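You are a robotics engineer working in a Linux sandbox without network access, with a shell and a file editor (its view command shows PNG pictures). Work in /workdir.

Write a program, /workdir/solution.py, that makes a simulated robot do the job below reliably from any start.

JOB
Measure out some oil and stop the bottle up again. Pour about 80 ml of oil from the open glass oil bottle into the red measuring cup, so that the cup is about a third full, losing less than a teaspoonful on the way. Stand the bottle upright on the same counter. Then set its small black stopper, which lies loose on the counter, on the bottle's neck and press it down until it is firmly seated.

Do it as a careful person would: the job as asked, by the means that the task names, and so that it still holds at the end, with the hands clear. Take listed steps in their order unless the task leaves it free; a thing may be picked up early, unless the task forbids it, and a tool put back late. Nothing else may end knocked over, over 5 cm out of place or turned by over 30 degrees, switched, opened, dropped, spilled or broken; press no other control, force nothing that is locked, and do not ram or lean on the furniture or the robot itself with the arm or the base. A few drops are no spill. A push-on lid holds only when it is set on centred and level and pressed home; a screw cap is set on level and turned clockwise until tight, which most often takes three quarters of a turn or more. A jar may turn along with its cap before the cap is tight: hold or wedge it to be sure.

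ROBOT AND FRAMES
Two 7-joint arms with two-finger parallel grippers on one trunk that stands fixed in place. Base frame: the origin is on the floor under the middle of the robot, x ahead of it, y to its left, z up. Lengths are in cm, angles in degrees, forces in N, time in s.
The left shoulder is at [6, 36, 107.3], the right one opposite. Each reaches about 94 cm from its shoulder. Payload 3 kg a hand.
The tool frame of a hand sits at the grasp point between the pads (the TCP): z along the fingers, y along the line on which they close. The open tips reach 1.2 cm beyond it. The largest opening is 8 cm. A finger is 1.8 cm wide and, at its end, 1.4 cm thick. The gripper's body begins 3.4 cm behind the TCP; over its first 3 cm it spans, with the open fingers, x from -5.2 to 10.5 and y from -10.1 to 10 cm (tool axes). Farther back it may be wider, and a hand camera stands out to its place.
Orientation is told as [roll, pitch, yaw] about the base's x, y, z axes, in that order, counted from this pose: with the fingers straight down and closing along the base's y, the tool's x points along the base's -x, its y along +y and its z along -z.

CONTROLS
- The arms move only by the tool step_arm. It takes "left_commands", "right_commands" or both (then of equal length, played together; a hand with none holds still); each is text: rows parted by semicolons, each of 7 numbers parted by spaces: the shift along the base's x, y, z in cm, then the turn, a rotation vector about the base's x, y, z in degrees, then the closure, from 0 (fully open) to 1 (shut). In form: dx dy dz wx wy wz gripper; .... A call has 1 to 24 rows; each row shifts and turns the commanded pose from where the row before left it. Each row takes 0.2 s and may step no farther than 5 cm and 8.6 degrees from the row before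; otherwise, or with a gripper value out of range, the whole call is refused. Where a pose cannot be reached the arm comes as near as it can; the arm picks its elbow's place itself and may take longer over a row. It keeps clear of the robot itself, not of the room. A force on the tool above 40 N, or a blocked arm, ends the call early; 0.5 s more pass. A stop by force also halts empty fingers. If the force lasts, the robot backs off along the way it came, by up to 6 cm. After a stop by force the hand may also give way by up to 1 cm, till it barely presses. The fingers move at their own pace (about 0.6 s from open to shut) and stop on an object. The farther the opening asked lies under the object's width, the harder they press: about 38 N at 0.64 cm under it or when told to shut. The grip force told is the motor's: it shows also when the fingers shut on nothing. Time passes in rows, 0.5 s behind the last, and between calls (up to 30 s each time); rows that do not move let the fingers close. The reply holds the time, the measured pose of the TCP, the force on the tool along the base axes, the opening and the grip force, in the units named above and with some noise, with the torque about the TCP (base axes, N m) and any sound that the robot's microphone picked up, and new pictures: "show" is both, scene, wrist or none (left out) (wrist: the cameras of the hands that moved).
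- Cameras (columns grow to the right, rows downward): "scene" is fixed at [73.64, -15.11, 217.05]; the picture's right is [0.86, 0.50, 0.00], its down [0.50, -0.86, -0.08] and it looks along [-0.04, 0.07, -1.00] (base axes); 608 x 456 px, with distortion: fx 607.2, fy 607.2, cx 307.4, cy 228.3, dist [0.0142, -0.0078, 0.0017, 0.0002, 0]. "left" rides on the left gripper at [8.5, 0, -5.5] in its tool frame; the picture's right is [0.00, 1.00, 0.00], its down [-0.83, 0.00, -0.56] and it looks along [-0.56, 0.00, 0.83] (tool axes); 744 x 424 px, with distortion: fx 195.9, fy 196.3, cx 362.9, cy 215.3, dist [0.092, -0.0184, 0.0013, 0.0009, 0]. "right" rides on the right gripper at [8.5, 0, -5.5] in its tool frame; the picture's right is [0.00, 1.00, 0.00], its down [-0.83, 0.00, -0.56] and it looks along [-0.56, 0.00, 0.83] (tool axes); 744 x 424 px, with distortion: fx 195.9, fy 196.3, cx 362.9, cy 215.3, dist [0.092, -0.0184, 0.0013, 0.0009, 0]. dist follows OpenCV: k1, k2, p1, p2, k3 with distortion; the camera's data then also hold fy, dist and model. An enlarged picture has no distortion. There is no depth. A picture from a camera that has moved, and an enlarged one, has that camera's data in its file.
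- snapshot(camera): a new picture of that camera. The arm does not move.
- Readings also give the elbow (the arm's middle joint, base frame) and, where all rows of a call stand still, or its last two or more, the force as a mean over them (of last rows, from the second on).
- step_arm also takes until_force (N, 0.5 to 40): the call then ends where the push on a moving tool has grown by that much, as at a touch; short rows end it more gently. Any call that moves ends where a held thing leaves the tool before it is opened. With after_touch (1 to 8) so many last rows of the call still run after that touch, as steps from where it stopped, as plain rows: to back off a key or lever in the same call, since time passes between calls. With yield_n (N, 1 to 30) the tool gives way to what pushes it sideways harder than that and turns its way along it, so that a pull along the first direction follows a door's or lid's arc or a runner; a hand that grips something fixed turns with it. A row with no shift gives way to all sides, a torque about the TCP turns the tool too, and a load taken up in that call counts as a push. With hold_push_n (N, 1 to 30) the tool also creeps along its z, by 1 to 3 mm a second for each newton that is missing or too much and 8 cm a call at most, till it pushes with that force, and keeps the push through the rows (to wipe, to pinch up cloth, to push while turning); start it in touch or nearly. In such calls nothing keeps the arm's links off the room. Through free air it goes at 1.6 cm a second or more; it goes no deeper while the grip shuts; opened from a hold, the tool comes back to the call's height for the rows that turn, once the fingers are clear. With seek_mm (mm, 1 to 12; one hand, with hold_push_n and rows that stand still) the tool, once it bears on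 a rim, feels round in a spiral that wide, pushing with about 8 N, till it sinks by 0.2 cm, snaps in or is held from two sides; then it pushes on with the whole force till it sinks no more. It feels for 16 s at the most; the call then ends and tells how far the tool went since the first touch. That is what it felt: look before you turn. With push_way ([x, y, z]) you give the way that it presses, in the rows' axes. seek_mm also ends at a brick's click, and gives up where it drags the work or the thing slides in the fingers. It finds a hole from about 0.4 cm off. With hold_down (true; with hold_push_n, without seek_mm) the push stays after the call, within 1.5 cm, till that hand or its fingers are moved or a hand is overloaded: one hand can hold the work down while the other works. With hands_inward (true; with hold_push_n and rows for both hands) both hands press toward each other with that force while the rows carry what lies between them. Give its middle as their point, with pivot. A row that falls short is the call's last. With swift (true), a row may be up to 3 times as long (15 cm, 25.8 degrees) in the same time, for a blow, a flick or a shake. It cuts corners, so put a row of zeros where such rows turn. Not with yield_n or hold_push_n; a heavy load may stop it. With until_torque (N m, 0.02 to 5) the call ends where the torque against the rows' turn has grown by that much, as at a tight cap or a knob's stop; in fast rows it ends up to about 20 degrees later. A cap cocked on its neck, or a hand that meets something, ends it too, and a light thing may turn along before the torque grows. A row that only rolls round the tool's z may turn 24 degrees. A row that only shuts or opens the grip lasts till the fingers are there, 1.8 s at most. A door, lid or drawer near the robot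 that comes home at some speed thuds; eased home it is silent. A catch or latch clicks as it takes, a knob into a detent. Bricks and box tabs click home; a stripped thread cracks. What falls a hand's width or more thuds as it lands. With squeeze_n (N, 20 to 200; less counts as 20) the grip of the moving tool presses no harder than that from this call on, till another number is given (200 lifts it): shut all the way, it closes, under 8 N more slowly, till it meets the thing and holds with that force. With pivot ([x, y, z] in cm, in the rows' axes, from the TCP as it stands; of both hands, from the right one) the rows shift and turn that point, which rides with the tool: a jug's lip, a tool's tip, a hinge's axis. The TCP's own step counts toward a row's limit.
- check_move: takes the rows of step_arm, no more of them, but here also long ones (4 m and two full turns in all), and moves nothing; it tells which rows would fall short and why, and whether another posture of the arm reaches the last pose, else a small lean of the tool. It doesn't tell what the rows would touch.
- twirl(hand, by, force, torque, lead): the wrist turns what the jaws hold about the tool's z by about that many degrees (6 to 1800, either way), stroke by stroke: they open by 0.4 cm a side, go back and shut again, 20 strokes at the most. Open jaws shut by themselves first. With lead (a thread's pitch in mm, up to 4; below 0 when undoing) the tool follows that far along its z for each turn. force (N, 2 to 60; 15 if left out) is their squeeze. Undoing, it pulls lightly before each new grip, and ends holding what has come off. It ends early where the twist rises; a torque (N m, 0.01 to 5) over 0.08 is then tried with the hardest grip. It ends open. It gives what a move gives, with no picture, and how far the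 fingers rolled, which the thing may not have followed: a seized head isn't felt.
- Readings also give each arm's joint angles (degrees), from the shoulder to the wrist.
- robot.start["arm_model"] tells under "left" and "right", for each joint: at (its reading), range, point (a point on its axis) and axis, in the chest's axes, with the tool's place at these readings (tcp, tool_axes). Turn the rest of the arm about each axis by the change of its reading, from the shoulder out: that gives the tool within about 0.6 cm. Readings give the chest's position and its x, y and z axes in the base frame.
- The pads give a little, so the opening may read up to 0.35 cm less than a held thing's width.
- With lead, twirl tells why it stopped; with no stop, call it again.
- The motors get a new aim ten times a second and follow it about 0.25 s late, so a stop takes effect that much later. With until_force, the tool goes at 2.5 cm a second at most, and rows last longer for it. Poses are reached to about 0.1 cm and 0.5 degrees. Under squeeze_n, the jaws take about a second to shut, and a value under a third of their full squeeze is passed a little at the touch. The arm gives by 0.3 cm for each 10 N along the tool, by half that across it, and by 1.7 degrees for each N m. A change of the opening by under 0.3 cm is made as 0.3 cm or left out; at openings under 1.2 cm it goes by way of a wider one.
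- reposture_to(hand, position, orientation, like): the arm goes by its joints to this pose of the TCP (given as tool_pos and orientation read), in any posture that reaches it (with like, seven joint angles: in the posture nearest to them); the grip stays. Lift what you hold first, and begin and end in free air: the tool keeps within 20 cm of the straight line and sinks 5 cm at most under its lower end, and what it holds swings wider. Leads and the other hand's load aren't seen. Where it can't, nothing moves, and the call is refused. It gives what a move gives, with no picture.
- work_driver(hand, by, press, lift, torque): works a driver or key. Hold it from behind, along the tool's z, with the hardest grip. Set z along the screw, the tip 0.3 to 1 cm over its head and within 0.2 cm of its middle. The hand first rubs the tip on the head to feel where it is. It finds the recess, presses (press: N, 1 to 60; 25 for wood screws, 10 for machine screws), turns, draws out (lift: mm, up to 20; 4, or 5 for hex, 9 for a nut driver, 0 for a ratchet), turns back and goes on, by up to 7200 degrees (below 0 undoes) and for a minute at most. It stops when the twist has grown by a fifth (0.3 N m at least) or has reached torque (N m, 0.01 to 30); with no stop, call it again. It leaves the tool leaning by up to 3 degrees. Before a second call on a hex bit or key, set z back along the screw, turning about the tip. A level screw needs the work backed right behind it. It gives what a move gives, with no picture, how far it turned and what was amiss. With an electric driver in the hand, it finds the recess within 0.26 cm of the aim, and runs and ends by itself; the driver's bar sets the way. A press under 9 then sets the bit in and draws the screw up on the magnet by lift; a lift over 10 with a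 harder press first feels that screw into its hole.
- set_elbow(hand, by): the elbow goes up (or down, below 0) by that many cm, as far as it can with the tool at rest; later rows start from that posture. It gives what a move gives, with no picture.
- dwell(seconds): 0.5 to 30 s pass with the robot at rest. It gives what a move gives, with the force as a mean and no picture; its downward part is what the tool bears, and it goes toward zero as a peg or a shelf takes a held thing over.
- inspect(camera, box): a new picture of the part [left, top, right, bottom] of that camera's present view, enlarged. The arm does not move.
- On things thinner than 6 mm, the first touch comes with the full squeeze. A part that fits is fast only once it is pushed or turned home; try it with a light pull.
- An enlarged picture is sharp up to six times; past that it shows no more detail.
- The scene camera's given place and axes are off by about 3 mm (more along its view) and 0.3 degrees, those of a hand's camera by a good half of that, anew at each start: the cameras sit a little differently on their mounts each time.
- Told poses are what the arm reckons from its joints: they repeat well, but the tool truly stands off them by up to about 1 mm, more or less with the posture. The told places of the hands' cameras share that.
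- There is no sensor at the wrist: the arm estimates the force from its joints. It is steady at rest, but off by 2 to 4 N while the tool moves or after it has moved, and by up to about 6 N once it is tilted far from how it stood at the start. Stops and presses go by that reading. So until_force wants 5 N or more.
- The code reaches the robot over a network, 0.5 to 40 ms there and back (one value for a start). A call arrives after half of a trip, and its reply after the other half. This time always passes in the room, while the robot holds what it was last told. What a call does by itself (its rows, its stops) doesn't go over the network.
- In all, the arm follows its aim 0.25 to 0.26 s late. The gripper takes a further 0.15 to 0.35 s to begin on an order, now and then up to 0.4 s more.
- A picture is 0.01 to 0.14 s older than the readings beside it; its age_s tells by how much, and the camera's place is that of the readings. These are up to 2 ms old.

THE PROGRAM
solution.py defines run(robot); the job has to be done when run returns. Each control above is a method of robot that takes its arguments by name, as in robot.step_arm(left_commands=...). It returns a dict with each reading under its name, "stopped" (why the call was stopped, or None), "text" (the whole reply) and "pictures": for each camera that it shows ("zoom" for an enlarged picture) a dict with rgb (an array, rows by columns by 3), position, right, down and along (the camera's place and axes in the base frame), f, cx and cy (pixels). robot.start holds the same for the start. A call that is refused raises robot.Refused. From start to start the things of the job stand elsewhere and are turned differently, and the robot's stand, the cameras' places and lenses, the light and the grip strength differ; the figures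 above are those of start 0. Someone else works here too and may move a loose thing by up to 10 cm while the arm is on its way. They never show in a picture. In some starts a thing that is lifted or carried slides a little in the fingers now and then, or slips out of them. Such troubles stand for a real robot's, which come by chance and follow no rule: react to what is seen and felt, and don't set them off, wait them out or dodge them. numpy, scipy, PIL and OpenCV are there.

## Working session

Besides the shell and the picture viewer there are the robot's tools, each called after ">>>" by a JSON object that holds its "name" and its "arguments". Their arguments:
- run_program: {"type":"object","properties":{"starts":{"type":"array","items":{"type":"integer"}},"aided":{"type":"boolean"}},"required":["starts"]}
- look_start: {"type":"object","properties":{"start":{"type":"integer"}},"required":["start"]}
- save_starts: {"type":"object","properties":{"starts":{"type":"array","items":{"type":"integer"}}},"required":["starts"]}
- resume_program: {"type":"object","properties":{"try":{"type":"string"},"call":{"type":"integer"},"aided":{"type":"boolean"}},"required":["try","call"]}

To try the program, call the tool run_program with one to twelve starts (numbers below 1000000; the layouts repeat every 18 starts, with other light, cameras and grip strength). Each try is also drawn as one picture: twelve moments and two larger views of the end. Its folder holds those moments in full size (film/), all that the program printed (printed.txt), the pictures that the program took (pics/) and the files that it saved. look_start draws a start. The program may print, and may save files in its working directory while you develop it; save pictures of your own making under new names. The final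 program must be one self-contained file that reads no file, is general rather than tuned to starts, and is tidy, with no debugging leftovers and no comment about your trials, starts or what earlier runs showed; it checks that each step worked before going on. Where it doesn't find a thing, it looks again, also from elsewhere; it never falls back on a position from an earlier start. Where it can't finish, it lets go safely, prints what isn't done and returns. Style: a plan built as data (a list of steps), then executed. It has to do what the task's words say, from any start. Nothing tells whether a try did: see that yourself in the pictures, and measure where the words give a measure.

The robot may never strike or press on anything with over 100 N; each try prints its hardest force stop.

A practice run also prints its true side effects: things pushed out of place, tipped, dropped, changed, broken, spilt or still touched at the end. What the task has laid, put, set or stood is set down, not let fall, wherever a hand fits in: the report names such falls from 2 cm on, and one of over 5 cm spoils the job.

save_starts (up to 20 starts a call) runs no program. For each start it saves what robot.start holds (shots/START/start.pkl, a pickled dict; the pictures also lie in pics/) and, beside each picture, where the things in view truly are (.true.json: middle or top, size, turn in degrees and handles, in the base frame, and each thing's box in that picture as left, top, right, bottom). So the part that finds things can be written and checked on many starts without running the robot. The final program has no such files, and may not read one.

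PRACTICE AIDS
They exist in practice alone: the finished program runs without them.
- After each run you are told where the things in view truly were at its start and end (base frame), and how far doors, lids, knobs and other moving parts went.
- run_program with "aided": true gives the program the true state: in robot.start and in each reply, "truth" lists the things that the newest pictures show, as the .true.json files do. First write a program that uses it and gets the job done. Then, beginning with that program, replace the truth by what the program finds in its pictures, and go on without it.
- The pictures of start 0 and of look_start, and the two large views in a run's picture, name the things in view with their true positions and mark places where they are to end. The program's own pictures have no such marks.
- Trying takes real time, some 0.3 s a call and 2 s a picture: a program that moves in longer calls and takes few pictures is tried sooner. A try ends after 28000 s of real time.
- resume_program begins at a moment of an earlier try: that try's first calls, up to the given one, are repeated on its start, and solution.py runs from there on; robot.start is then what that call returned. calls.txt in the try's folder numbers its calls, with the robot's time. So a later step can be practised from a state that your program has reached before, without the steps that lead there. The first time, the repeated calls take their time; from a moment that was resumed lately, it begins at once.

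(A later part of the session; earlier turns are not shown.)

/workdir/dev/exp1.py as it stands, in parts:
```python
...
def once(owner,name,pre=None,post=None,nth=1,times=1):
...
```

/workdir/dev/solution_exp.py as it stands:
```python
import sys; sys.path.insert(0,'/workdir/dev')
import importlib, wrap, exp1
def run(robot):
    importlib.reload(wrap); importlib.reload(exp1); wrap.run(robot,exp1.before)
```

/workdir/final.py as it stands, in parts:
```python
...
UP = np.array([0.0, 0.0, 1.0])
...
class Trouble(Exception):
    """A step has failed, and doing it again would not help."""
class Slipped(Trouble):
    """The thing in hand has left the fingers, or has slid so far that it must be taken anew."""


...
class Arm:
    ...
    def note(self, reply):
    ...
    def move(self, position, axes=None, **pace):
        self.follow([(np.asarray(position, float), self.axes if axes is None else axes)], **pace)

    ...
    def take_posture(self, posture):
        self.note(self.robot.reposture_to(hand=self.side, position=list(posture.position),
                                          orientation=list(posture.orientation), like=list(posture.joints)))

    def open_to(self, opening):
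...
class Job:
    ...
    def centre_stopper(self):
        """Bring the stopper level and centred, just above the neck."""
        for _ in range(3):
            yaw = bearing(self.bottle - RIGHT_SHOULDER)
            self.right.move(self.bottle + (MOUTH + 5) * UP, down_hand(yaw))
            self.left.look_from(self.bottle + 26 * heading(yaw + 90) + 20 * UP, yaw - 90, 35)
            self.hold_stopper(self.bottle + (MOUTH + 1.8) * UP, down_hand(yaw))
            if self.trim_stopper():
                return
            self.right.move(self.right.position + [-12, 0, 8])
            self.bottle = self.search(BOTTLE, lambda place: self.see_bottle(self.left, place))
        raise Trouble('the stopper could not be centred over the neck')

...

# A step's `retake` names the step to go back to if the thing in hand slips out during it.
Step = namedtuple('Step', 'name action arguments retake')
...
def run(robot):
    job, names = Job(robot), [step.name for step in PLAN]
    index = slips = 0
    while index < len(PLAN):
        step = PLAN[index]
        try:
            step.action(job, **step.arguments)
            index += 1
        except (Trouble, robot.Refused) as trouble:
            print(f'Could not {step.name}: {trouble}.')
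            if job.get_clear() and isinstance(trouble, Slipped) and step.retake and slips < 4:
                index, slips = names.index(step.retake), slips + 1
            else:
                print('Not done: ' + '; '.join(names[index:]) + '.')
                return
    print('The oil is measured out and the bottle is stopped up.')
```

>>> {"name": "run_program", "arguments": {"starts": [50004,50005,50006,50007,50008,50009,50010,50011,50012,50013,50014,50015]}}

```text
start 50004: the program ran to its end; ended at 137 s after 155 calls; force stops 0; side effects: none; picture: runs/024_start50004/film.png
truly, at the start (base frame, cm): oil bottle middle [74.1, -15.1, 100.7], turned 68.0 degrees; measuring cup middle [82.1, 8.9, 94.0], turned -105.0 degrees; right counter top [95.0, -30.0, 91.5], turned -90.0 degrees; oil bottle stopper middle [71.4, -4.0, 92.6], turned -90.0 degrees
truly, at the end (base frame, cm): oil bottle middle [76.6, -14.7, 100.7], turned 71.0 degrees; measuring cup middle [82.1, 8.9, 94.0], turned -105.0 degrees; right counter top [95.0, -30.0, 91.5], turned -90.0 degrees; oil bottle stopper middle [76.6, -14.7, 111.1], turned -28.0 degrees; pepper mill top middle [96.9, 9.7, 102.7], turned to -0.0 degrees (shut 0.0, open 360.0)
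truly, parts that move: pepper mill top turns from 0 (shut) to 360 (open) degrees: -0 at the start, -0 to -0 on the way, -0 at the end; salt mill top turns from 0 (shut) to 360 (open) degrees: -0 at the start, -0 to -0 on the way, -0 at the end
The cup holds 80 ml of oil.
The oil is measured out and the bottle is stopped up.

start 50005: the program ran to its end; ended at 138 s after 163 calls; force stops 0; side effects: none; picture: runs/024_start50005/film.png
truly, at the start (base frame, cm): oil bottle middle [78.1, -16.3, 100.7], turned -131.0 degrees; measuring cup middle [76.9, 3.9, 94.0], turned -105.0 degrees; right counter top [90.0, -35.0, 91.5], turned -90.0 degrees
truly, at the end (base frame, cm): oil bottle middle [78.7, -16.5, 100.7], turned -132.0 degrees; measuring cup middle [76.9, 3.9, 94.0], turned -105.0 degrees; right counter top [90.0, -35.0, 91.5], turned -90.0 degrees; oil bottle stopper middle [78.7, -16.5, 111.1], turned -65.0 degrees; pepper mill top middle [91.7, 4.7, 102.7], turned to -0.0 degrees (shut 0.0, open 360.0)
truly, parts that move: pepper mill top turns from 0 (shut) to 360 (open) degrees: -0 at the start, -0 to -0 on the way, -0 at the end; salt mill top turns from 0 (shut) to 360 (open) degrees: -0 at the start, -0 to -0 on the way, -0 at the end
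The cup holds 81 ml of oil.
The oil is measured out and the bottle is stopped up.

start 50006: the program ran to its end; ended at 137 s after 159 calls; force stops 0; side effects: none; picture: runs/024_start50006/film.png
truly, at the start (base frame, cm): oil bottle middle [78.5, -14.5, 100.7], turned -140.0 degrees; measuring cup middle [77.2, 11.5, 94.0], turned 90.0 degrees; right counter top [90.0, -30.0, 91.5], turned -90.0 degrees; oil bottle stopper middle [69.2, -4.0, 92.6], turned -90.0 degrees; small cup middle [82.2, -0.5, 93.8], turned -90.0 degrees; pepper mill top middle [94.7, 9.7, 102.7], turned to -0.0 degrees (shut 0.0, open 360.0); salt mill top middle [94.4, 3.6, 102.7], turned to -0.0 degrees (shut 0.0, open 360.0)
truly, at the end (base frame, cm): oil bottle middle [78.4, -14.9, 100.7], turned -134.0 degrees; measuring cup middle [77.2, 11.5, 94.0], turned 90.0 degrees; right counter top [90.0, -30.0, 91.5], turned -90.0 degrees; oil bottle stopper middle [78.4, -14.9, 111.1], turned -64.0 degrees; pepper mill top middle [94.7, 9.7, 102.7], turned to -0.0 degrees (shut 0.0, open 360.0); salt mill top middle [94.4, 3.6, 102.7], turned to -0.0 degrees (shut 0.0, open 360.0)
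truly, parts that move: pepper mill top turns from 0 (shut) to 360 (open) degrees: -0 at the start, -0 to -0 on the way, -0 at the end; salt mill top turns from 0 (shut) to 360 (open) degrees: -0 at the start, -0 to -0 on the way, -0 at the end; front right burner knob turns from 0 (shut) to 270 (open) degrees: 0 at the start, 0 to 0 on the way, 0 at the end; back right burner knob turns from 0 (shut) to 270 (open) degrees: 0 at the start, 0 to 0 on the way, 0 at the end
The cup holds 80 ml of oil.
The oil is measured out and the bottle is stopped up.

start 50007: the program ran to its end; ended at 137 s after 159 calls; force stops 0; side effects: none; picture: runs/024_start50007/film.png
truly, at the start (base frame, cm): oil bottle middle [71.7, -7.5, 100.7], turned 108.0 degrees; measuring cup middle [71.9, 16.1, 94.0], turned -94.0 degrees; right counter top [90.0, -25.0, 91.5], turned -90.0 degrees
truly, at the end (base frame, cm): oil bottle middle [72.0, -7.3, 100.7], turned 105.0 degrees; measuring cup middle [71.9, 16.1, 94.0], turned -94.0 degrees; right counter top [90.0, -25.0, 91.5], turned -90.0 degrees; oil bottle stopper middle [72.0, -7.3, 111.1], turned -26.0 degrees; pepper mill top middle [93.6, 14.7, 102.7], turned to -0.0 degrees (shut 0.0, open 360.0); salt mill top middle [93.3, 8.6, 102.7], turned to 0.0 degrees (shut 0.0, open 360.0); small cup middle [81.1, 4.5, 93.8], turned -90.0 degrees; pepper mill middle [93.6, 14.7, 95.9], turned -90.0 degrees
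truly, parts that move: pepper mill top turns from 0 (shut) to 360 (open) degrees: -0 at the start, -0 to -0 on the way, -0 at the end; salt mill top turns from 0 (shut) to 360 (open) degrees: 0 at the start, 0 to 0 on the way, 0 at the end
The cup holds 79 ml of oil.
The oil is measured out and the bottle is stopped up.

start 50008: the program ran to its end; ended at 143 s after 162 calls; force stops 0; side effects: none; picture: runs/024_start50008/film.png
truly, at the start (base frame, cm): oil bottle middle [85.1, -11.3, 100.7], turned -132.0 degrees; measuring cup middle [72.6, 8.9, 94.0], turned -105.0 degrees; right counter top [85.0, -30.0, 91.5], turned -90.0 degrees; pepper mill top middle [87.4, 9.7, 102.7], turned to -0.0 degrees (shut 0.0, open 360.0)
truly, at the end (base frame, cm): oil bottle middle [79.2, -13.0, 100.7], turned -127.0 degrees; measuring cup middle [72.6, 8.9, 94.0], turned -105.0 degrees; right counter top [85.0, -30.0, 91.5], turned -90.0 degrees; oil bottle stopper middle [79.2, -13.0, 111.1], turned -98.0 degrees; pepper mill top middle [87.4, 9.7, 102.7], turned to -0.0 degrees (shut 0.0, open 360.0); salt mill top middle [87.1, 3.6, 102.7], turned to -0.0 degrees (shut 0.0, open 360.0); pepper mill middle [87.4, 9.7, 95.9], turned -90.0 degrees; small cup middle [74.9, -0.5, 93.8], turned -90.0 degrees; salt mill middle [87.1, 3.6, 95.9], turned -90.0 degrees; canister lid middle [94.2, -0.4, 110.1], turned -90.0 degrees
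truly, parts that move: pepper mill top turns from 0 (shut) to 360 (open) degrees: -0 at the start, -0 to -0 on the way, -0 at the end; salt mill top turns from 0 (shut) to 360 (open) degrees: -0 at the start, -0 to -0 on the way, -0 at the end; front right burner knob turns from 0 (shut) to 270 (open) degrees: 0 at the start, 0 to 0 on the way, 0 at the end
The cup holds 79 ml of oil.
The oil is measured out and the bottle is stopped up.

start 50009: the program ran to its end; ended at 139 s after 161 calls; force stops 0; side effects: none; picture: runs/024_start50009/film.png
truly, at the start (base frame, cm): oil bottle middle [79.8, -18.2, 100.7], turned 39.0 degrees; measuring cup middle [85.2, 3.9, 94.0], turned -105.0 degrees; right counter top [95.0, -35.0, 91.5], turned -90.0 degrees; oil bottle stopper middle [74.5, -9.0, 92.6], turned -90.0 degrees
truly, at the end (base frame, cm): oil bottle middle [79.9, -18.1, 100.7], turned 40.0 degrees; measuring cup middle [85.2, 3.9, 94.0], turned -105.0 degrees; right counter top [95.0, -35.0, 91.5], turned -90.0 degrees; oil bottle stopper middle [79.9, -18.1, 111.1], turned -21.0 degrees
truly, parts that move: pepper mill top turns from 0 (shut) to 360 (open) degrees: -0 at the start, -0 to -0 on the way, -0 at the end; salt mill top turns from 0 (shut) to 360 (open) degrees: -0 at the start, -0 to -0 on the way, -0 at the end; front right burner knob turns from 0 (shut) to 270 (open) degrees: 0 at the start, 0 to 0 on the way, 0 at the end; back right burner knob turns from 0 (shut) to 270 (open) degrees: 0 at the start, 0 to 0 on the way, 0 at the end
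The cup holds 81 ml of oil.
The oil is measured out and the bottle is stopped up.

start 50010: the program ran to its end; ended at 143 s after 161 calls; force stops 0; side effects: none; picture: runs/024_start50010/film.png
truly, at the start (base frame, cm): oil bottle middle [93.1, -8.2, 100.7], turned 122.0 degrees; measuring cup middle [82.9, 13.9, 94.0], turned -105.0 degrees; right counter top [95.0, -25.0, 91.5], turned -90.0 degrees
truly, at the end (base frame, cm): oil bottle middle [78.4, -9.3, 100.7], turned 123.0 degrees; measuring cup middle [82.9, 13.9, 94.0], turned -105.0 degrees; right counter top [95.0, -25.0, 91.5], turned -90.0 degrees; oil bottle stopper middle [78.4, -9.3, 111.1], turned -30.0 degrees; pepper mill top middle [97.7, 14.7, 102.7], turned to -0.0 degrees (shut 0.0, open 360.0); small cup middle [85.2, 4.5, 93.8], turned -90.0 degrees; salt mill top middle [97.4, 8.6, 102.7], turned to -0.0 degrees (shut 0.0, open 360.0)
truly, parts that move: pepper mill top turns from 0 (shut) to 360 (open) degrees: -0 at the start, -0 to -0 on the way, -0 at the end; salt mill top turns from 0 (shut) to 360 (open) degrees: -0 at the start, -0 to -0 on the way, -0 at the end; front right burner knob turns from 0 (shut) to 270 (open) degrees: 0 at the start, 0 to 0 on the way, 0 at the end
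The cup holds 79 ml of oil.
The oil is measured out and the bottle is stopped up.

start 50011: the program ran to its end; ended at 93 s after 125 calls; force stops 0; side effects: none; picture: runs/024_start50011/film.png
truly, at the start (base frame, cm): oil bottle middle [88.5, -16.2, 100.7], turned -25.0 degrees; measuring cup middle [81.2, 9.7, 94.0], turned 85.0 degrees; right counter top [95.0, -30.0, 91.5], turned -90.0 degrees
truly, at the end (base frame, cm): oil bottle middle [79.1, -14.5, 100.7], turned -27.0 degrees; measuring cup middle [81.2, 9.7, 94.0], turned 85.0 degrees; right counter top [95.0, -30.0, 91.5], turned -90.0 degrees
truly, parts that move: pepper mill top turns from 0 (shut) to 360 (open) degrees: -0 at the start, -0 to -0 on the way, -0 at the end; salt mill top turns from 0 (shut) to 360 (open) degrees: -0 at the start, -0 to -0 on the way, -0 at the end; front right burner knob turns from 0 (shut) to 270 (open) degrees: 0 at the start, 0 to 0 on the way, 0 at the end
The cup holds 80 ml of oil.
Could not take the stopper: it found no way there; nothing moved.
Not done: take the stopper; set the stopper on the neck; press the stopper home; let go of the stopper; see that the bottle stands stopped up.

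start 50012: the program ran to its end; ended at 136 s after 155 calls; force stops 0; side effects: none; picture: runs/024_start50012/film.png
truly, at the start (base frame, cm): oil bottle middle [69.6, -11.5, 100.7], turned -48.0 degrees; measuring cup middle [74.9, 13.9, 94.0], turned -105.0 degrees; right counter top [85.0, -25.0, 91.5], turned -90.0 degrees; oil bottle stopper middle [64.2, 1.0, 92.6], turned -90.0 degrees; pepper mill top middle [89.7, 14.7, 102.7], turned to -0.0 degrees (shut 0.0, open 360.0)
truly, at the end (base frame, cm): oil bottle middle [69.8, -9.4, 100.7], turned -48.0 degrees; measuring cup middle [74.9, 13.9, 94.0], turned -105.0 degrees; right counter top [85.0, -25.0, 91.5], turned -90.0 degrees; oil bottle stopper middle [69.8, -9.4, 111.1], turned -27.0 degrees; pepper mill top middle [89.7, 14.7, 102.7], turned to -0.0 degrees (shut 0.0, open 360.0); salt mill top middle [89.4, 8.6, 102.7], turned to -0.0 degrees (shut 0.0, open 360.0); pepper mill middle [89.7, 14.7, 95.9], turned -90.0 degrees; small cup middle [77.2, 4.5, 93.8], turned -90.0 degrees; salt mill middle [89.4, 8.6, 95.9], turned -90.0 degrees; canister lid middle [96.5, 4.6, 110.1], turned -90.0 degrees
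truly, parts that move: pepper mill top turns from 0 (shut) to 360 (open) degrees: -0 at the start, -0 to -0 on the way, -0 at the end; salt mill top turns from 0 (shut) to 360 (open) degrees: -0 at the start, -0 to -0 on the way, -0 at the end; front right burner knob turns from 0 (shut) to 270 (open) degrees: 0 at the start, 0 to 0 on the way, 0 at the end; back right burner knob turns from 0 (shut) to 270 (open) degrees: 0 at the start, 0 to 0 on the way, 0 at the end
The cup holds 79 ml of oil.
The oil is measured out and the bottle is stopped up.

start 50013: the program ran to its end; ended at 140 s after 151 calls; force stops 0; side effects: none; picture: runs/024_start50013/film.png
truly, at the start (base frame, cm): oil bottle middle [88.0, -14.5, 100.7], turned 170.0 degrees; measuring cup middle [74.2, 10.2, 94.0], turned 94.0 degrees; right counter top [90.0, -30.0, 91.5], turned -90.0 degrees
truly, at the end (base frame, cm): oil bottle middle [79.7, -14.4, 100.7], turned 172.0 degrees; measuring cup middle [74.2, 10.2, 94.0], turned 94.0 degrees; right counter top [90.0, -30.0, 91.5], turned -90.0 degrees; oil bottle stopper middle [79.7, -14.4, 111.1], turned -85.0 degrees; pepper mill top middle [91.9, 9.7, 102.7], turned to -0.0 degrees (shut 0.0, open 360.0); salt mill top middle [91.6, 3.6, 102.7], turned to -0.0 degrees (shut 0.0, open 360.0); pepper mill middle [91.9, 9.7, 95.9], turned -90.0 degrees; small cup middle [79.4, -0.5, 93.8], turned -90.0 degrees
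truly, parts that move: pepper mill top turns from 0 (shut) to 360 (open) degrees: -0 at the start, -0 to -0 on the way, -0 at the end; salt mill top turns from 0 (shut) to 360 (open) degrees: -0 at the start, -0 to -0 on the way, -0 at the end; front right burner knob turns from 0 (shut) to 270 (open) degrees: 0 at the start, 0 to 0 on the way, 0 at the end
The cup holds 78 ml of oil.
The oil is measured out and the bottle is stopped up.

start 50014: the program ran to its end; ended at 138 s after 159 calls; force stops 0; side effects: none; picture: runs/024_start50014/film.png
truly, at the start (base frame, cm): oil bottle middle [73.1, -12.5, 100.7], turned 18.0 degrees; measuring cup middle [74.3, 11.1, 94.0], turned -100.0 degrees; right counter top [90.0, -30.0, 91.5], turned -90.0 degrees; oil bottle stopper middle [67.6, -4.0, 92.6], turned -90.0 degrees; small cup middle [80.6, -0.5, 93.8], turned -90.0 degrees; pepper mill top middle [93.1, 9.7, 102.7], turned to -0.0 degrees (shut 0.0, open 360.0)
truly, at the end (base frame, cm): oil bottle middle [73.3, -12.4, 100.7], turned 19.0 degrees; measuring cup middle [74.3, 11.1, 94.0], turned -100.0 degrees; right counter top [90.0, -30.0, 91.5], turned -90.0 degrees; oil bottle stopper middle [73.3, -12.4, 111.1], turned -25.0 degrees; pepper mill top middle [93.1, 9.7, 102.7], turned to -0.0 degrees (shut 0.0, open 360.0); salt mill top middle [92.8, 3.6, 102.7], turned to 0.0 degrees (shut 0.0, open 360.0); pepper mill middle [93.1, 9.7, 95.9], turned -90.0 degrees
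truly, parts that move: pepper mill top turns from 0 (shut) to 360 (open) degrees: -0 at the start, -0 to -0 on the way, -0 at the end; salt mill top turns from 0 (shut) to 360 (open) degrees: 0 at the start, 0 to 0 on the way, 0 at the end
The cup holds 79 ml of oil.
The oil is measured out and the bottle is stopped up.

start 50015: the program ran to its end; ended at 137 s after 158 calls; force stops 0; side effects: none; picture: runs/024_start50015/film.png
truly, at the start (base frame, cm): oil bottle middle [78.4, -17.2, 100.7], turned 67.0 degrees; measuring cup middle [72.9, 8.9, 94.0], turned -105.0 degrees; right counter top [85.0, -30.0, 91.5], turned -90.0 degrees; tea towel middle [81.0, -32.8, 91.8], its own corners [[64.3, -21.4, 91.6], [64.5, -21.9, 91.8], [65.1, -21.8, 91.9], [65.6, -21.8, 92.1]], 27% lying open; oil bottle stopper middle [62.2, -4.0, 92.6], turned -90.0 degrees; small cup middle [75.2, -0.5, 93.8], turned -90.0 degrees
truly, at the end (base frame, cm): oil bottle middle [79.4, -14.3, 100.7], turned 66.0 degrees; measuring cup middle [72.9, 8.9, 94.0], turned -105.0 degrees; right counter top [85.0, -30.0, 91.5], turned -90.0 degrees; oil bottle stopper middle [79.4, -14.3, 111.1], turned -99.0 degrees; pepper mill top middle [87.7, 9.7, 102.7], turned to -0.0 degrees (shut 0.0, open 360.0); salt mill top middle [87.4, 3.6, 102.7], turned to -0.0 degrees (shut 0.0, open 360.0); pepper mill middle [87.7, 9.7, 95.9], turned -90.0 degrees; small cup middle [75.2, -0.5, 93.8], turned -90.0 degrees; salt mill middle [87.4, 3.6, 95.9], turned -90.0 degrees; canister lid middle [94.5, -0.4, 110.1], turned -90.0 degrees
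truly, parts that move: pepper mill top turns from 0 (shut) to 360 (open) degrees: -0 at the start, -0 to -0 on the way, -0 at the end; salt mill top turns from 0 (shut) to 360 (open) degrees: -0 at the start, -0 to -0 on the way, -0 at the end; front right burner knob turns from 0 (shut) to 270 (open) degrees: 0 at the start, 0 to 0 on the way, 0 at the end
The cup holds 81 ml of oil.
The oil is measured out and the bottle is stopped up.
```

```bash
cd /workdir; tail -8 runs/024_start50011/calls.txt; cat > solution.py <<'E'
import sys; sys.path.insert(0,'/workdir')
import numpy as np, final as F
def run(robot):
    s=robot.start
    for k in ('right_tool_pos','right_orientation','right_joint angles','right_elbow','left_tool_pos','left_elbow'): print(k,s[k])
    P=F.DOWN_POSTURE
    def go(name,**k):
        try:
            r=robot.reposture_to(hand='right',**k); print(name,'ok',r['clock'],r['right_joint angles']); return True
        except robot.Refused as e: print(name,'refused',e); return False
    base=dict(position=list(P.position),orientation=list(P.orientation),like=list(P.joints))
    for i in range(3):
        if go('same',**base): return
    L=F.LEVEL_POSTURE
    go('level first',position=list(L.position),orientation=list(L.orientation),like=list(L.joints))
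    go('then down',**base)
E
grep -n "reposture" runs/024_start50011/calls.txt
```

```text
117 81.3 s step_arm
118 82.9 s step_arm
119 84.2 s step_arm
120 85.5 s step_arm
121 85.5 s inspect
122 88.1 s step_arm
123 91.6 s step_arm
124 92.7 s step_arm
8:8 9.8 s reposture_to
```

>>> {"name": "resume_program", "arguments": {"try": "024_start50011", "call": 123}}

```text
start 50011: the program ran to its end; ended at 95 s after 2 calls; force stops 0; side effects: none; picture: runs/025_start50011/film.png
truly, at the start (base frame, cm): oil bottle middle [88.5, -16.2, 100.7], turned -25.0 degrees; measuring cup middle [81.2, 9.7, 94.0], turned 85.0 degrees; right counter top [95.0, -30.0, 91.5], turned -90.0 degrees
truly, at the end (base frame, cm): oil bottle middle [79.1, -14.5, 100.7], turned -27.0 degrees; measuring cup middle [81.2, 9.7, 94.0], turned 85.0 degrees; right counter top [95.0, -30.0, 91.5], turned -90.0 degrees
truly, parts that move: pepper mill top turns from 0 (shut) to 360 (open) degrees: -0 at the start, -0 to -0 on the way, -0 at the end; salt mill top turns from 0 (shut) to 360 (open) degrees: -0 at the start, -0 to -0 on the way, -0 at the end; front right burner knob turns from 0 (shut) to 270 (open) degrees: 0 at the start, 0 to 0 on the way, 0 at the end
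right_tool_pos [49.99, -22.09, 126.93]
right_orientation [28.1, 89.8, -156.8]
right_joint angles [20.4, -41.4, 0.3, 149.5, -122.7, 30.8, -53.0]
right_elbow [-7.8, -41.1, 136.5]
left_tool_pos [63.48, 28.52, 123.59]
left_elbow [13.22, 35.79, 139.2]
same refused it found no way there; nothing moved
same ok 95.2 [20.4, -24.1, -0.2, 114.1, -0.2, 75.2, 0.3]
```

```bash
cd /workdir; cat > solution.py <<'E'
import sys; sys.path.insert(0,'/workdir')
import numpy as np, final as F
def run(robot):
    rng=np.random.default_rng(0); last=[robot.start]
    def go(P,aside):
        for i in range(6):
            try:
                t=last[0]['clock']
                last[0]=robot.reposture_to(hand='right',position=[float(v) for v in np.add(P.position,aside)],orientation=list(P.orientation),like=list(P.joints)); return '%d(%.1fs)'%(i,last[0]['clock']-t)
            except robot.Refused as e: pass
        return 'FAIL'
    def elbow(by): last[0]=robot.set_elbow(hand='right',by=by)
    go(F.DOWN_POSTURE,0)
    for name,lv,dn in (('plain',[0,0,0],[0,0,0]),('level low',[0,0,-7],[0,0,0]),('level high',[0,0,5],[0,0,0]),('level fwd',[5,0,0],[0,0,0]),('down high',[0,0,0],[0,0,5]),('down low',[0,0,0],[0,0,-6])):
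        a=[];b=[]
        for k in range(6):
            a.append(go(F.LEVEL_POSTURE,lv+rng.normal(0,.2,3))); elbow(float(rng.choice([-4,-2,2,4])))
            b.append(go(F.DOWN_POSTURE,dn+rng.normal(0,.2,3)))
        print(name,'| to level',*a,'| to down',*b)
E
```

```text
(no output)
```

>>> {"name": "resume_program", "arguments": {"try": "024_start50011", "call": 123}}

```text
start 50011: the program ran to its end; ended at 400 s after 109 calls; force stops 0; side effects: none; picture: runs/026_start50011/film.png
truly, at the start (base frame, cm): oil bottle middle [88.5, -16.2, 100.7], turned -25.0 degrees; measuring cup middle [81.2, 9.7, 94.0], turned 85.0 degrees; right counter top [95.0, -30.0, 91.5], turned -90.0 degrees
truly, at the end (base frame, cm): oil bottle middle [79.1, -14.5, 100.7], turned -27.0 degrees; measuring cup middle [81.2, 9.7, 94.0], turned 85.0 degrees; right counter top [95.0, -30.0, 91.5], turned -90.0 degrees; oil bottle stopper middle [73.2, -4.0, 92.6], turned -90.0 degrees
plain | to level 0(3.6s) 0(3.6s) 0(3.6s) 0(3.5s) 0(3.6s) 0(3.6s) | to down 0(3.6s) 0(3.6s) 0(3.7s) 0(3.6s) 0(3.6s) 0(3.6s)
level low | to level 0(3.8s) 0(3.8s) 0(3.8s) 0(3.8s) 0(3.7s) 0(3.7s) | to down 0(3.8s) 0(3.9s) 0(3.9s) 0(4.0s) 0(4.0s) 0(3.8s)
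level high | to level 0(3.5s) 0(3.4s) 0(3.4s) 0(3.4s) 0(3.5s) 0(3.4s) | to down 0(3.5s) 0(3.5s) 0(3.4s) 0(3.5s) 0(3.4s) 0(3.4s)
level fwd | to level 0(3.8s) 0(3.7s) 0(3.7s) 0(3.7s) 0(3.7s) 0(3.7s) | to down 0(3.7s) 0(3.7s) 0(3.7s) 0(3.8s) 0(3.7s) 0(3.7s)
down high | to level 0(3.7s) 0(3.5s) 0(3.6s) 0(3.6s) 0(3.6s) 0(3.6s) | to down 0(3.7s) 0(3.7s) 0(3.6s) 0(3.6s) 0(3.6s) 0(3.6s)
down low | to level 0(3.6s) 0(3.7s) 0(3.7s) 0(3.8s) 0(3.7s) 0(3.7s) | to down 0(3.8s) 0(3.8s) 0(3.7s) 0(3.8s) 0(3.8s) 0(3.8s)
```

```bash
cd /workdir; cp final.py solution.py
```

```text
(no output)
```

```bash
cd /workdir; cp final.py dev/final_v3.py; python - <<'E'
s=open('final.py').read()
def rep(a,b):
    global s
    assert s.count(a)==1,a
    s=s.replace(a,b)
rep('''        self.note(self.robot.reposture_to(hand=self.side, position=list(posture.position),
                                          orientation=list(posture.orientation), like=list(posture.joints)))
''','''        """Change the arm's posture in free air; where no way is found, try again from a little higher."""
        for _ in range(6):
            try:
                self.note(self.robot.reposture_to(hand=self.side, position=list(posture.position),
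                                                  orientation=list(posture.orientation), like=list(posture.joints)))
                return
            except self.robot.Refused:
                self.move(self.position + 1.5 * UP, within=np.inf)
        raise Trouble(f'the {self.side} arm finds no way into its next posture')
''')
rep('''    """The thing in hand has left the fingers, or has slid so far that it must be taken anew."""''',
    '''    """The thing in hand has left the fingers or sits badly in them, and must be taken anew."""''')
rep("raise Trouble('the stopper could not be centred over the neck')","raise Slipped('the stopper could not be centred over the neck')")
s=s.replace('Slipped','Setback')
rep("# A step's `retake` names the step to go back to if the thing in hand slips out during it.","# A step's `retake` names the step to go back to after a setback with the thing in hand.")
rep("index = slips = 0","index = setbacks = 0")
rep('''step.retake and slips < 4:
                index, slips = names.index(step.retake), slips + 1
''','''step.retake and setbacks < 4:
                print(f'Going back to {step.retake}.')
                index, setbacks = names.index(step.retake), setbacks + 1
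''')
open('final.py','w').write(s)
e=open('dev/exp1.py').read()
e+='''    if 'blind' in sc: once(J,'see_stopper_over_neck',post=lambda s:(None,),times=3)
    if 'refuse' in sc:
        real=P._r.reposture_to; c3=[0]
        def rp(**k):
            c3[0]+=1
            if c3[0] in (1,3,4,5): raise P.Refused('injected')
            r=real(**k); P.note('reposture_to',k,r); return r
        P.reposture_to=rp
'''
open('dev/exp1.py','w').write(e)
E
awk 'length>120{print FILENAME": "FNR}' final.py; python -c "import final"; rm -f dev/todo/*; touch dev/todo/1_blind+refuse dev/todo/2_blind; cp dev/solution_exp.py solution.py
```

```text
(no output)
```

>>> {"name": "run_program", "arguments": {"starts": [50011,2037], "aided": true}}

```text
start 50011: the program ran to its end; ended at 198 s after 211 calls; force stops 0; side effects: none; picture: runs/027_start50011/film.png
truly, at the start (base frame, cm): oil bottle middle [88.5, -16.2, 100.7], turned -25.0 degrees; measuring cup middle [81.2, 9.7, 94.0], turned 85.0 degrees; right counter top [95.0, -30.0, 91.5], turned -90.0 degrees
truly, at the end (base frame, cm): oil bottle middle [79.6, -14.6, 100.7], turned -27.0 degrees; measuring cup middle [81.2, 9.7, 94.0], turned 85.0 degrees; right counter top [95.0, -30.0, 91.5], turned -90.0 degrees; oil bottle stopper middle [79.6, -14.6, 111.1], turned -46.0 degrees
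truly, parts that move: pepper mill top turns from 0 (shut) to 360 (open) degrees: -0 at the start, -0 to -0 on the way, -0 at the end; salt mill top turns from 0 (shut) to 360 (open) degrees: -0 at the start, -0 to -0 on the way, -0 at the end; front right burner knob turns from 0 (shut) to 270 (open) degrees: 0 at the start, 0 to 0 on the way, 0 at the end
scenario blind+refuse
The cup holds 79 ml of oil.
Could not set the stopper on the neck: the stopper could not be centred over the neck.
Going back to take the stopper.
The oil is measured out and the bottle is stopped up.

start 2037: the program ran to its end; ended at 196 s after 215 calls; force stops 0; side effects: none; picture: runs/027_start2037/film.png
truly, at the start (base frame, cm): oil bottle middle [71.7, -7.5, 100.7], turned 108.0 degrees; measuring cup middle [71.8, 16.1, 94.0], turned -94.0 degrees; right counter top [90.0, -25.0, 91.5], turned -90.0 degrees; oil bottle stopper middle [68.1, 1.0, 92.6], turned -90.0 degrees
truly, at the end (base frame, cm): oil bottle middle [72.3, -7.4, 100.7], turned 111.0 degrees; measuring cup middle [71.8, 16.1, 94.0], turned -94.0 degrees; right counter top [90.0, -25.0, 91.5], turned -90.0 degrees; oil bottle stopper middle [72.3, -7.4, 111.1], turned -24.0 degrees; pepper mill top middle [93.6, 14.7, 102.7], turned to -0.0 degrees (shut 0.0, open 360.0); salt mill top middle [93.3, 8.6, 102.7], turned to 0.0 degrees (shut 0.0, open 360.0); small cup middle [81.1, 4.5, 93.8], turned -90.0 degrees; pepper mill middle [93.6, 14.7, 95.9], turned -90.0 degrees
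truly, parts that move: pepper mill top turns from 0 (shut) to 360 (open) degrees: -0 at the start, -0 to -0 on the way, -0 at the end; salt mill top turns from 0 (shut) to 360 (open) degrees: 0 at the start, 0 to 0 on the way, 0 at the end
scenario blind
The cup holds 78 ml of oil.
Could not set the stopper on the neck: the stopper could not be centred over the neck.
Going back to take the stopper.
The oil is measured out and the bottle is stopped up.
```

```bash
cd /workdir; cp final.py solution.py; cmp final.py solution.py && echo same
```

```text
same
```

>>> {"name": "run_program", "arguments": {"starts": [60012,60013,60014,60015,60016,60017,60018,60019,60020,60021,60022,60023]}}

```text
start 60012: the program ran to its end; ended at 137 s after 159 calls; force stops 0; side effects: none; picture: runs/028_start60012/film.png
truly, at the start (base frame, cm): oil bottle middle [74.1, -15.1, 100.7], turned 68.0 degrees; measuring cup middle [82.1, 8.9, 94.0], turned -105.0 degrees; right counter top [95.0, -30.0, 91.5], turned -90.0 degrees; oil bottle stopper middle [71.4, -4.0, 92.6], turned -90.0 degrees; pepper mill top middle [96.9, 9.7, 102.7], turned to -0.0 degrees (shut 0.0, open 360.0); salt mill top middle [96.6, 3.6, 102.7], turned to -0.0 degrees (shut 0.0, open 360.0); small cup middle [84.4, -0.5, 93.8], turned -90.0 degrees
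truly, at the end (base frame, cm): oil bottle middle [77.1, -14.3, 100.7], turned 68.0 degrees; measuring cup middle [82.1, 8.9, 94.0], turned -105.0 degrees; right counter top [95.0, -30.0, 91.5], turned -90.0 degrees; oil bottle stopper middle [77.1, -14.3, 111.1], turned -30.0 degrees; pepper mill top middle [96.9, 9.7, 102.7], turned to -0.0 degrees (shut 0.0, open 360.0)
truly, parts that move: pepper mill top turns from 0 (shut) to 360 (open) degrees: -0 at the start, -0 to -0 on the way, -0 at the end; salt mill top turns from 0 (shut) to 360 (open) degrees: -0 at the start, -0 to -0 on the way, -0 at the end
The cup holds 79 ml of oil.
The oil is measured out and the bottle is stopped up.

start 60013: the program ran to its end; ended at 135 s after 159 calls; force stops 0; side effects: none; picture: runs/028_start60013/film.png
truly, at the start (base frame, cm): oil bottle middle [78.1, -16.3, 100.7], turned -131.0 degrees; measuring cup middle [76.9, 3.9, 94.0], turned -105.0 degrees; right counter top [90.0, -35.0, 91.5], turned -90.0 degrees
truly, at the end (base frame, cm): oil bottle middle [78.5, -16.2, 100.7], turned -134.0 degrees; measuring cup middle [76.9, 3.9, 94.0], turned -105.0 degrees; right counter top [90.0, -35.0, 91.5], turned -90.0 degrees; oil bottle stopper middle [78.5, -16.2, 111.1], turned -69.0 degrees; pepper mill top middle [91.7, 4.7, 102.7], turned to -0.0 degrees (shut 0.0, open 360.0)
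truly, parts that move: pepper mill top turns from 0 (shut) to 360 (open) degrees: -0 at the start, -0 to -0 on the way, -0 at the end; salt mill top turns from 0 (shut) to 360 (open) degrees: -0 at the start, -0 to -0 on the way, -0 at the end
The cup holds 79 ml of oil.
The oil is measured out and the bottle is stopped up.

start 60014: the program ran to its end; ended at 133 s after 151 calls; force stops 0; side effects: none; picture: runs/028_start60014/film.png
truly, at the start (base frame, cm): oil bottle middle [78.5, -14.5, 100.7], turned -140.0 degrees; measuring cup middle [77.2, 11.5, 94.0], turned 90.0 degrees; right counter top [90.0, -30.0, 91.5], turned -90.0 degrees; oil bottle stopper middle [69.2, -4.0, 92.6], turned -90.0 degrees
truly, at the end (base frame, cm): oil bottle middle [78.6, -14.6, 100.7], turned -140.0 degrees; measuring cup middle [77.2, 11.5, 94.0], turned 90.0 degrees; right counter top [90.0, -30.0, 91.5], turned -90.0 degrees; oil bottle stopper middle [78.6, -14.6, 111.1], turned -63.0 degrees; pepper mill top middle [94.7, 9.7, 102.7], turned to -0.0 degrees (shut 0.0, open 360.0)
truly, parts that move: pepper mill top turns from 0 (shut) to 360 (open) degrees: -0 at the start, -0 to -0 on the way, -0 at the end; salt mill top turns from 0 (shut) to 360 (open) degrees: -0 at the start, -0 to -0 on the way, -0 at the end; front right burner knob turns from 0 (shut) to 270 (open) degrees: 0 at the start, 0 to 0 on the way, 0 at the end
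The cup holds 78 ml of oil.
The oil is measured out and the bottle is stopped up.

start 60015: the program ran to its end; ended at 137 s after 155 calls; force stops 0; side effects: none; picture: runs/028_start60015/film.png
truly, at the start (base frame, cm): oil bottle middle [71.7, -7.5, 100.7], turned 108.0 degrees; measuring cup middle [71.8, 16.1, 94.0], turned -94.0 degrees; right counter top [90.0, -25.0, 91.5], turned -90.0 degrees; oil bottle stopper middle [68.1, 1.0, 92.6], turned -90.0 degrees; pepper mill top middle [93.6, 14.7, 102.7], turned to -0.0 degrees (shut 0.0, open 360.0); small cup middle [81.1, 4.5, 93.8], turned -90.0 degrees; salt mill top middle [93.3, 8.6, 102.7], turned to 0.0 degrees (shut 0.0, open 360.0)
truly, at the end (base frame, cm): oil bottle middle [72.2, -7.3, 100.7], turned 111.0 degrees; measuring cup middle [71.8, 16.1, 94.0], turned -94.0 degrees; right counter top [90.0, -25.0, 91.5], turned -90.0 degrees; oil bottle stopper middle [72.2, -7.3, 111.1], turned -27.0 degrees; pepper mill top middle [93.6, 14.7, 102.7], turned to -0.0 degrees (shut 0.0, open 360.0); salt mill top middle [93.3, 8.6, 102.7], turned to 0.0 degrees (shut 0.0, open 360.0); small cup middle [81.1, 4.5, 93.8], turned -90.0 degrees; pepper mill middle [93.6, 14.7, 95.9], turned -90.0 degrees
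truly, parts that move: pepper mill top turns from 0 (shut) to 360 (open) degrees: -0 at the start, -0 to -0 on the way, -0 at the end; salt mill top turns from 0 (shut) to 360 (open) degrees: 0 at the start, 0 to 0 on the way, 0 at the end
The cup holds 78 ml of oil.
The oil is measured out and the bottle is stopped up.

start 60016: the program ran to its end; ended at 136 s after 161 calls; force stops 0; side effects: none; picture: runs/028_start60016/film.png
truly, at the start (base frame, cm): oil bottle middle [85.1, -11.3, 100.7], turned -132.0 degrees; measuring cup middle [72.6, 8.9, 94.0], turned -105.0 degrees; right counter top [85.0, -30.0, 91.5], turned -90.0 degrees; pepper mill top middle [87.4, 9.7, 102.7], turned to -0.0 degrees (shut 0.0, open 360.0); salt mill top middle [87.1, 3.6, 102.7], turned to -0.0 degrees (shut 0.0, open 360.0); oil bottle stopper middle [61.9, -4.0, 92.6], turned -90.0 degrees; tea towel middle [81.0, -32.8, 91.8], its own corners [[64.3, -21.4, 91.6], [64.5, -21.9, 91.8], [65.1, -21.8, 91.9], [65.6, -21.8, 92.1]], 27% lying open; small cup middle [74.9, -0.5, 93.8], turned -90.0 degrees
truly, at the end (base frame, cm): oil bottle middle [79.7, -13.1, 100.7], turned -133.0 degrees; measuring cup middle [72.6, 8.9, 94.0], turned -105.0 degrees; right counter top [85.0, -30.0, 91.5], turned -90.0 degrees; oil bottle stopper middle [79.7, -13.1, 111.1], turned -98.0 degrees; pepper mill top middle [87.4, 9.7, 102.7], turned to -0.0 degrees (shut 0.0, open 360.0); salt mill top middle [87.1, 3.6, 102.7], turned to -0.0 degrees (shut 0.0, open 360.0); pepper mill middle [87.4, 9.7, 95.9], turned -90.0 degrees; small cup middle [74.9, -0.5, 93.8], turned -90.0 degrees; salt mill middle [87.1, 3.6, 95.9], turned -90.0 degrees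; canister lid middle [94.2, -0.4, 110.1], turned -90.0 degrees
truly, parts that move: pepper mill top turns from 0 (shut) to 360 (open) degrees: -0 at the start, -0 to -0 on the way, -0 at the end; salt mill top turns from 0 (shut) to 360 (open) degrees: -0 at the start, -0 to -0 on the way, -0 at the end; front right burner knob turns from 0 (shut) to 270 (open) degrees: 0 at the start, 0 to 0 on the way, 0 at the end
The cup holds 79 ml of oil.
The oil is measured out and the bottle is stopped up.

start 60017: the program ran to its end; ended at 139 s after 152 calls; force stops 0; side effects: none; picture: runs/028_start60017/film.png
truly, at the start (base frame, cm): oil bottle middle [79.8, -18.2, 100.7], turned 39.0 degrees; measuring cup middle [85.2, 3.9, 94.0], turned -105.0 degrees; right counter top [95.0, -35.0, 91.5], turned -90.0 degrees
truly, at the end (base frame, cm): oil bottle middle [80.4, -18.1, 100.7], turned 39.0 degrees; measuring cup middle [85.2, 3.9, 94.0], turned -105.0 degrees; right counter top [95.0, -35.0, 91.5], turned -90.0 degrees; oil bottle stopper middle [80.4, -18.1, 111.1], turned -20.0 degrees
truly, parts that move: pepper mill top turns from 0 (shut) to 360 (open) degrees: -0 at the start, -0 to -0 on the way, -0 at the end; salt mill top turns from 0 (shut) to 360 (open) degrees: -0 at the start, -0 to -0 on the way, -0 at the end; front right burner knob turns from 0 (shut) to 270 (open) degrees: 0 at the start, 0 to 0 on the way, 0 at the end
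The cup holds 77 ml of oil.
The oil is measured out and the bottle is stopped up.

start 60018: the program ran to its end; ended at 177 s after 181 calls; force stops 0; side effects: none; picture: runs/028_start60018/film.png
truly, at the start (base frame, cm): oil bottle middle [93.1, -8.2, 100.7], turned 122.0 degrees; measuring cup middle [82.9, 13.9, 94.0], turned -105.0 degrees; right counter top [95.0, -25.0, 91.5], turned -90.0 degrees
truly, at the end (base frame, cm): oil bottle middle [78.0, -9.6, 100.7], turned 124.0 degrees; measuring cup middle [82.9, 13.9, 94.0], turned -105.0 degrees; right counter top [95.0, -25.0, 91.5], turned -90.0 degrees; oil bottle stopper middle [78.0, -9.6, 111.1], turned -35.0 degrees; pepper mill top middle [97.7, 14.7, 102.7], turned to -0.0 degrees (shut 0.0, open 360.0); small cup middle [85.2, 4.5, 93.8], turned -90.0 degrees; salt mill top middle [97.4, 8.6, 102.7], turned to -0.0 degrees (shut 0.0, open 360.0)
truly, parts that move: pepper mill top turns from 0 (shut) to 360 (open) degrees: -0 at the start, -0 to -0 on the way, -0 at the end; salt mill top turns from 0 (shut) to 360 (open) degrees: -0 at the start, -0 to -0 on the way, -0 at the end
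Could not take the oil bottle: the oil bottle has slid in the fingers.
Going back to take the oil bottle.
The cup holds 78 ml of oil.
The oil is measured out and the bottle is stopped up.

start 60019: the program ran to its end; ended at 137 s after 151 calls; force stops 0; side effects: none; picture: runs/028_start60019/film.png
truly, at the start (base frame, cm): oil bottle middle [88.5, -16.2, 100.7], turned -25.0 degrees; measuring cup middle [81.2, 9.7, 94.0], turned 85.0 degrees; right counter top [95.0, -30.0, 91.5], turned -90.0 degrees; oil bottle stopper middle [73.2, -4.0, 92.6], turned -90.0 degrees
truly, at the end (base frame, cm): oil bottle middle [80.0, -14.6, 100.7], turned -25.0 degrees; measuring cup middle [81.2, 9.7, 94.0], turned 85.0 degrees; right counter top [95.0, -30.0, 91.5], turned -90.0 degrees; oil bottle stopper middle [80.0, -14.6, 111.1], turned -49.0 degrees
truly, parts that move: pepper mill top turns from 0 (shut) to 360 (open) degrees: -0 at the start, -0 to -0 on the way, -0 at the end; salt mill top turns from 0 (shut) to 360 (open) degrees: -0 at the start, -0 to -0 on the way, -0 at the end; front right burner knob turns from 0 (shut) to 270 (open) degrees: 0 at the start, 0 to 0 on the way, 0 at the end; pan cupboard door turns from 0 (shut) to 100 (open) degrees: 0 at the start, 0 to 0 on the way, 0 at the end
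The cup holds 79 ml of oil.
The oil is measured out and the bottle is stopped up.

start 60020: the program ran to its end; ended at 133 s after 157 calls; force stops 0; side effects: none; picture: runs/028_start60020/film.png
truly, at the start (base frame, cm): oil bottle middle [69.6, -11.5, 100.7], turned -48.0 degrees; measuring cup middle [74.9, 13.9, 94.0], turned -105.0 degrees; right counter top [85.0, -25.0, 91.5], turned -90.0 degrees; oil bottle stopper middle [64.2, 1.0, 92.6], turned -90.0 degrees
truly, at the end (base frame, cm): oil bottle middle [70.0, -9.5, 100.7], turned -49.0 degrees; measuring cup middle [74.9, 13.9, 94.0], turned -105.0 degrees; right counter top [85.0, -25.0, 91.5], turned -90.0 degrees; oil bottle stopper middle [70.0, -9.5, 111.1], turned -22.0 degrees; pepper mill top middle [89.7, 14.7, 102.7], turned to -0.0 degrees (shut 0.0, open 360.0); salt mill top middle [89.4, 8.6, 102.7], turned to -0.0 degrees (shut 0.0, open 360.0); pepper mill middle [89.7, 14.7, 95.9], turned -90.0 degrees; small cup middle [77.2, 4.5, 93.8], turned -90.0 degrees; salt mill middle [89.4, 8.6, 95.9], turned -90.0 degrees; canister lid middle [96.5, 4.6, 110.1], turned -90.0 degrees
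truly, parts that move: pepper mill top turns from 0 (shut) to 360 (open) degrees: -0 at the start, -0 to -0 on the way, -0 at the end; salt mill top turns from 0 (shut) to 360 (open) degrees: -0 at the start, -0 to -0 on the way, -0 at the end; front right burner knob turns from 0 (shut) to 270 (open) degrees: 0 at the start, 0 to 0 on the way, 0 at the end; back right burner knob turns from 0 (shut) to 270 (open) degrees: 0 at the start, 0 to 0 on the way, 0 at the end
The cup holds 79 ml of oil.
The oil is measured out and the bottle is stopped up.

start 60021: the program ran to its end; ended at 132 s after 153 calls; force stops 0; side effects: none; picture: runs/028_start60021/film.png
truly, at the start (base frame, cm): oil bottle middle [88.0, -14.5, 100.7], turned 170.0 degrees; measuring cup middle [74.2, 10.2, 94.0], turned 94.0 degrees; right counter top [90.0, -30.0, 91.5], turned -90.0 degrees; oil bottle stopper middle [66.4, -4.0, 92.6], turned -90.0 degrees
truly, at the end (base frame, cm): oil bottle middle [79.7, -14.7, 100.7], turned 170.0 degrees; measuring cup middle [74.2, 10.2, 94.0], turned 94.0 degrees; right counter top [90.0, -30.0, 91.5], turned -90.0 degrees; oil bottle stopper middle [79.7, -14.7, 111.1], turned -89.0 degrees; pepper mill top middle [91.9, 9.7, 102.7], turned to -0.0 degrees (shut 0.0, open 360.0); salt mill top middle [91.6, 3.6, 102.7], turned to -0.0 degrees (shut 0.0, open 360.0); pepper mill middle [91.9, 9.7, 95.9], turned -90.0 degrees; small cup middle [79.4, -0.5, 93.8], turned -90.0 degrees
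truly, parts that move: pepper mill top turns from 0 (shut) to 360 (open) degrees: -0 at the start, -0 to -0 on the way, -0 at the end; salt mill top turns from 0 (shut) to 360 (open) degrees: -0 at the start, -0 to -0 on the way, -0 at the end; front right burner knob turns from 0 (shut) to 270 (open) degrees: 0 at the start, 0 to 0 on the way, 0 at the end
The cup holds 78 ml of oil.
The oil is measured out and the bottle is stopped up.

start 60022: the program ran to its end; ended at 164 s after 181 calls; force stops 0; side effects: none; picture: runs/028_start60022/film.png
truly, at the start (base frame, cm): oil bottle middle [73.1, -12.5, 100.7], turned 18.0 degrees; measuring cup middle [74.3, 11.1, 94.0], turned -100.0 degrees; right counter top [90.0, -30.0, 91.5], turned -90.0 degrees; oil bottle stopper middle [67.6, -4.0, 92.6], turned -90.0 degrees
truly, at the end (base frame, cm): oil bottle middle [73.8, -12.4, 100.7], turned 21.0 degrees; measuring cup middle [74.3, 11.1, 94.0], turned -100.0 degrees; right counter top [90.0, -30.0, 91.5], turned -90.0 degrees; oil bottle stopper middle [73.8, -12.4, 111.1], turned -30.0 degrees; pepper mill top middle [93.1, 9.7, 102.7], turned to -0.0 degrees (shut 0.0, open 360.0); salt mill top middle [92.8, 3.6, 102.7], turned to 0.0 degrees (shut 0.0, open 360.0); pepper mill middle [93.1, 9.7, 95.9], turned -90.0 degrees
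truly, parts that move: pepper mill top turns from 0 (shut) to 360 (open) degrees: -0 at the start, -0 to -0 on the way, -0 at the end; salt mill top turns from 0 (shut) to 360 (open) degrees: 0 at the start, 0 to 0 on the way, 0 at the end
Could not take the oil bottle: the oil bottle slipped out of the grip.
Going back to take the oil bottle.
The cup holds 79 ml of oil.
The oil is measured out and the bottle is stopped up.

start 60023: the program ran to its end; ended at 137 s after 161 calls; force stops 0; side effects: none; picture: runs/028_start60023/film.png
truly, at the start (base frame, cm): oil bottle middle [78.4, -17.2, 100.7], turned 67.0 degrees; measuring cup middle [72.9, 8.9, 94.0], turned -105.0 degrees; right counter top [85.0, -30.0, 91.5], turned -90.0 degrees; oil bottle stopper middle [62.2, -4.0, 92.6], turned -90.0 degrees
truly, at the end (base frame, cm): oil bottle middle [79.1, -15.0, 100.7], turned 70.0 degrees; measuring cup middle [72.9, 8.9, 94.0], turned -105.0 degrees; right counter top [85.0, -30.0, 91.5], turned -90.0 degrees; oil bottle stopper middle [79.1, -15.0, 111.1], turned -100.0 degrees; pepper mill top middle [87.7, 9.7, 102.7], turned to -0.0 degrees (shut 0.0, open 360.0); salt mill top middle [87.4, 3.6, 102.7], turned to -0.0 degrees (shut 0.0, open 360.0); pepper mill middle [87.7, 9.7, 95.9], turned -90.0 degrees; small cup middle [75.2, -0.5, 93.8], turned -90.0 degrees; salt mill middle [87.4, 3.6, 95.9], turned -90.0 degrees; canister lid middle [94.5, -0.4, 110.1], turned -90.0 degrees
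truly, parts that move: pepper mill top turns from 0 (shut) to 360 (open) degrees: -0 at the start, -0 to -0 on the way, -0 at the end; salt mill top turns from 0 (shut) to 360 (open) degrees: -0 at the start, -0 to -0 on the way, -0 at the end
The cup holds 80 ml of oil.
The oil is measured out and the bottle is stopped up.
```

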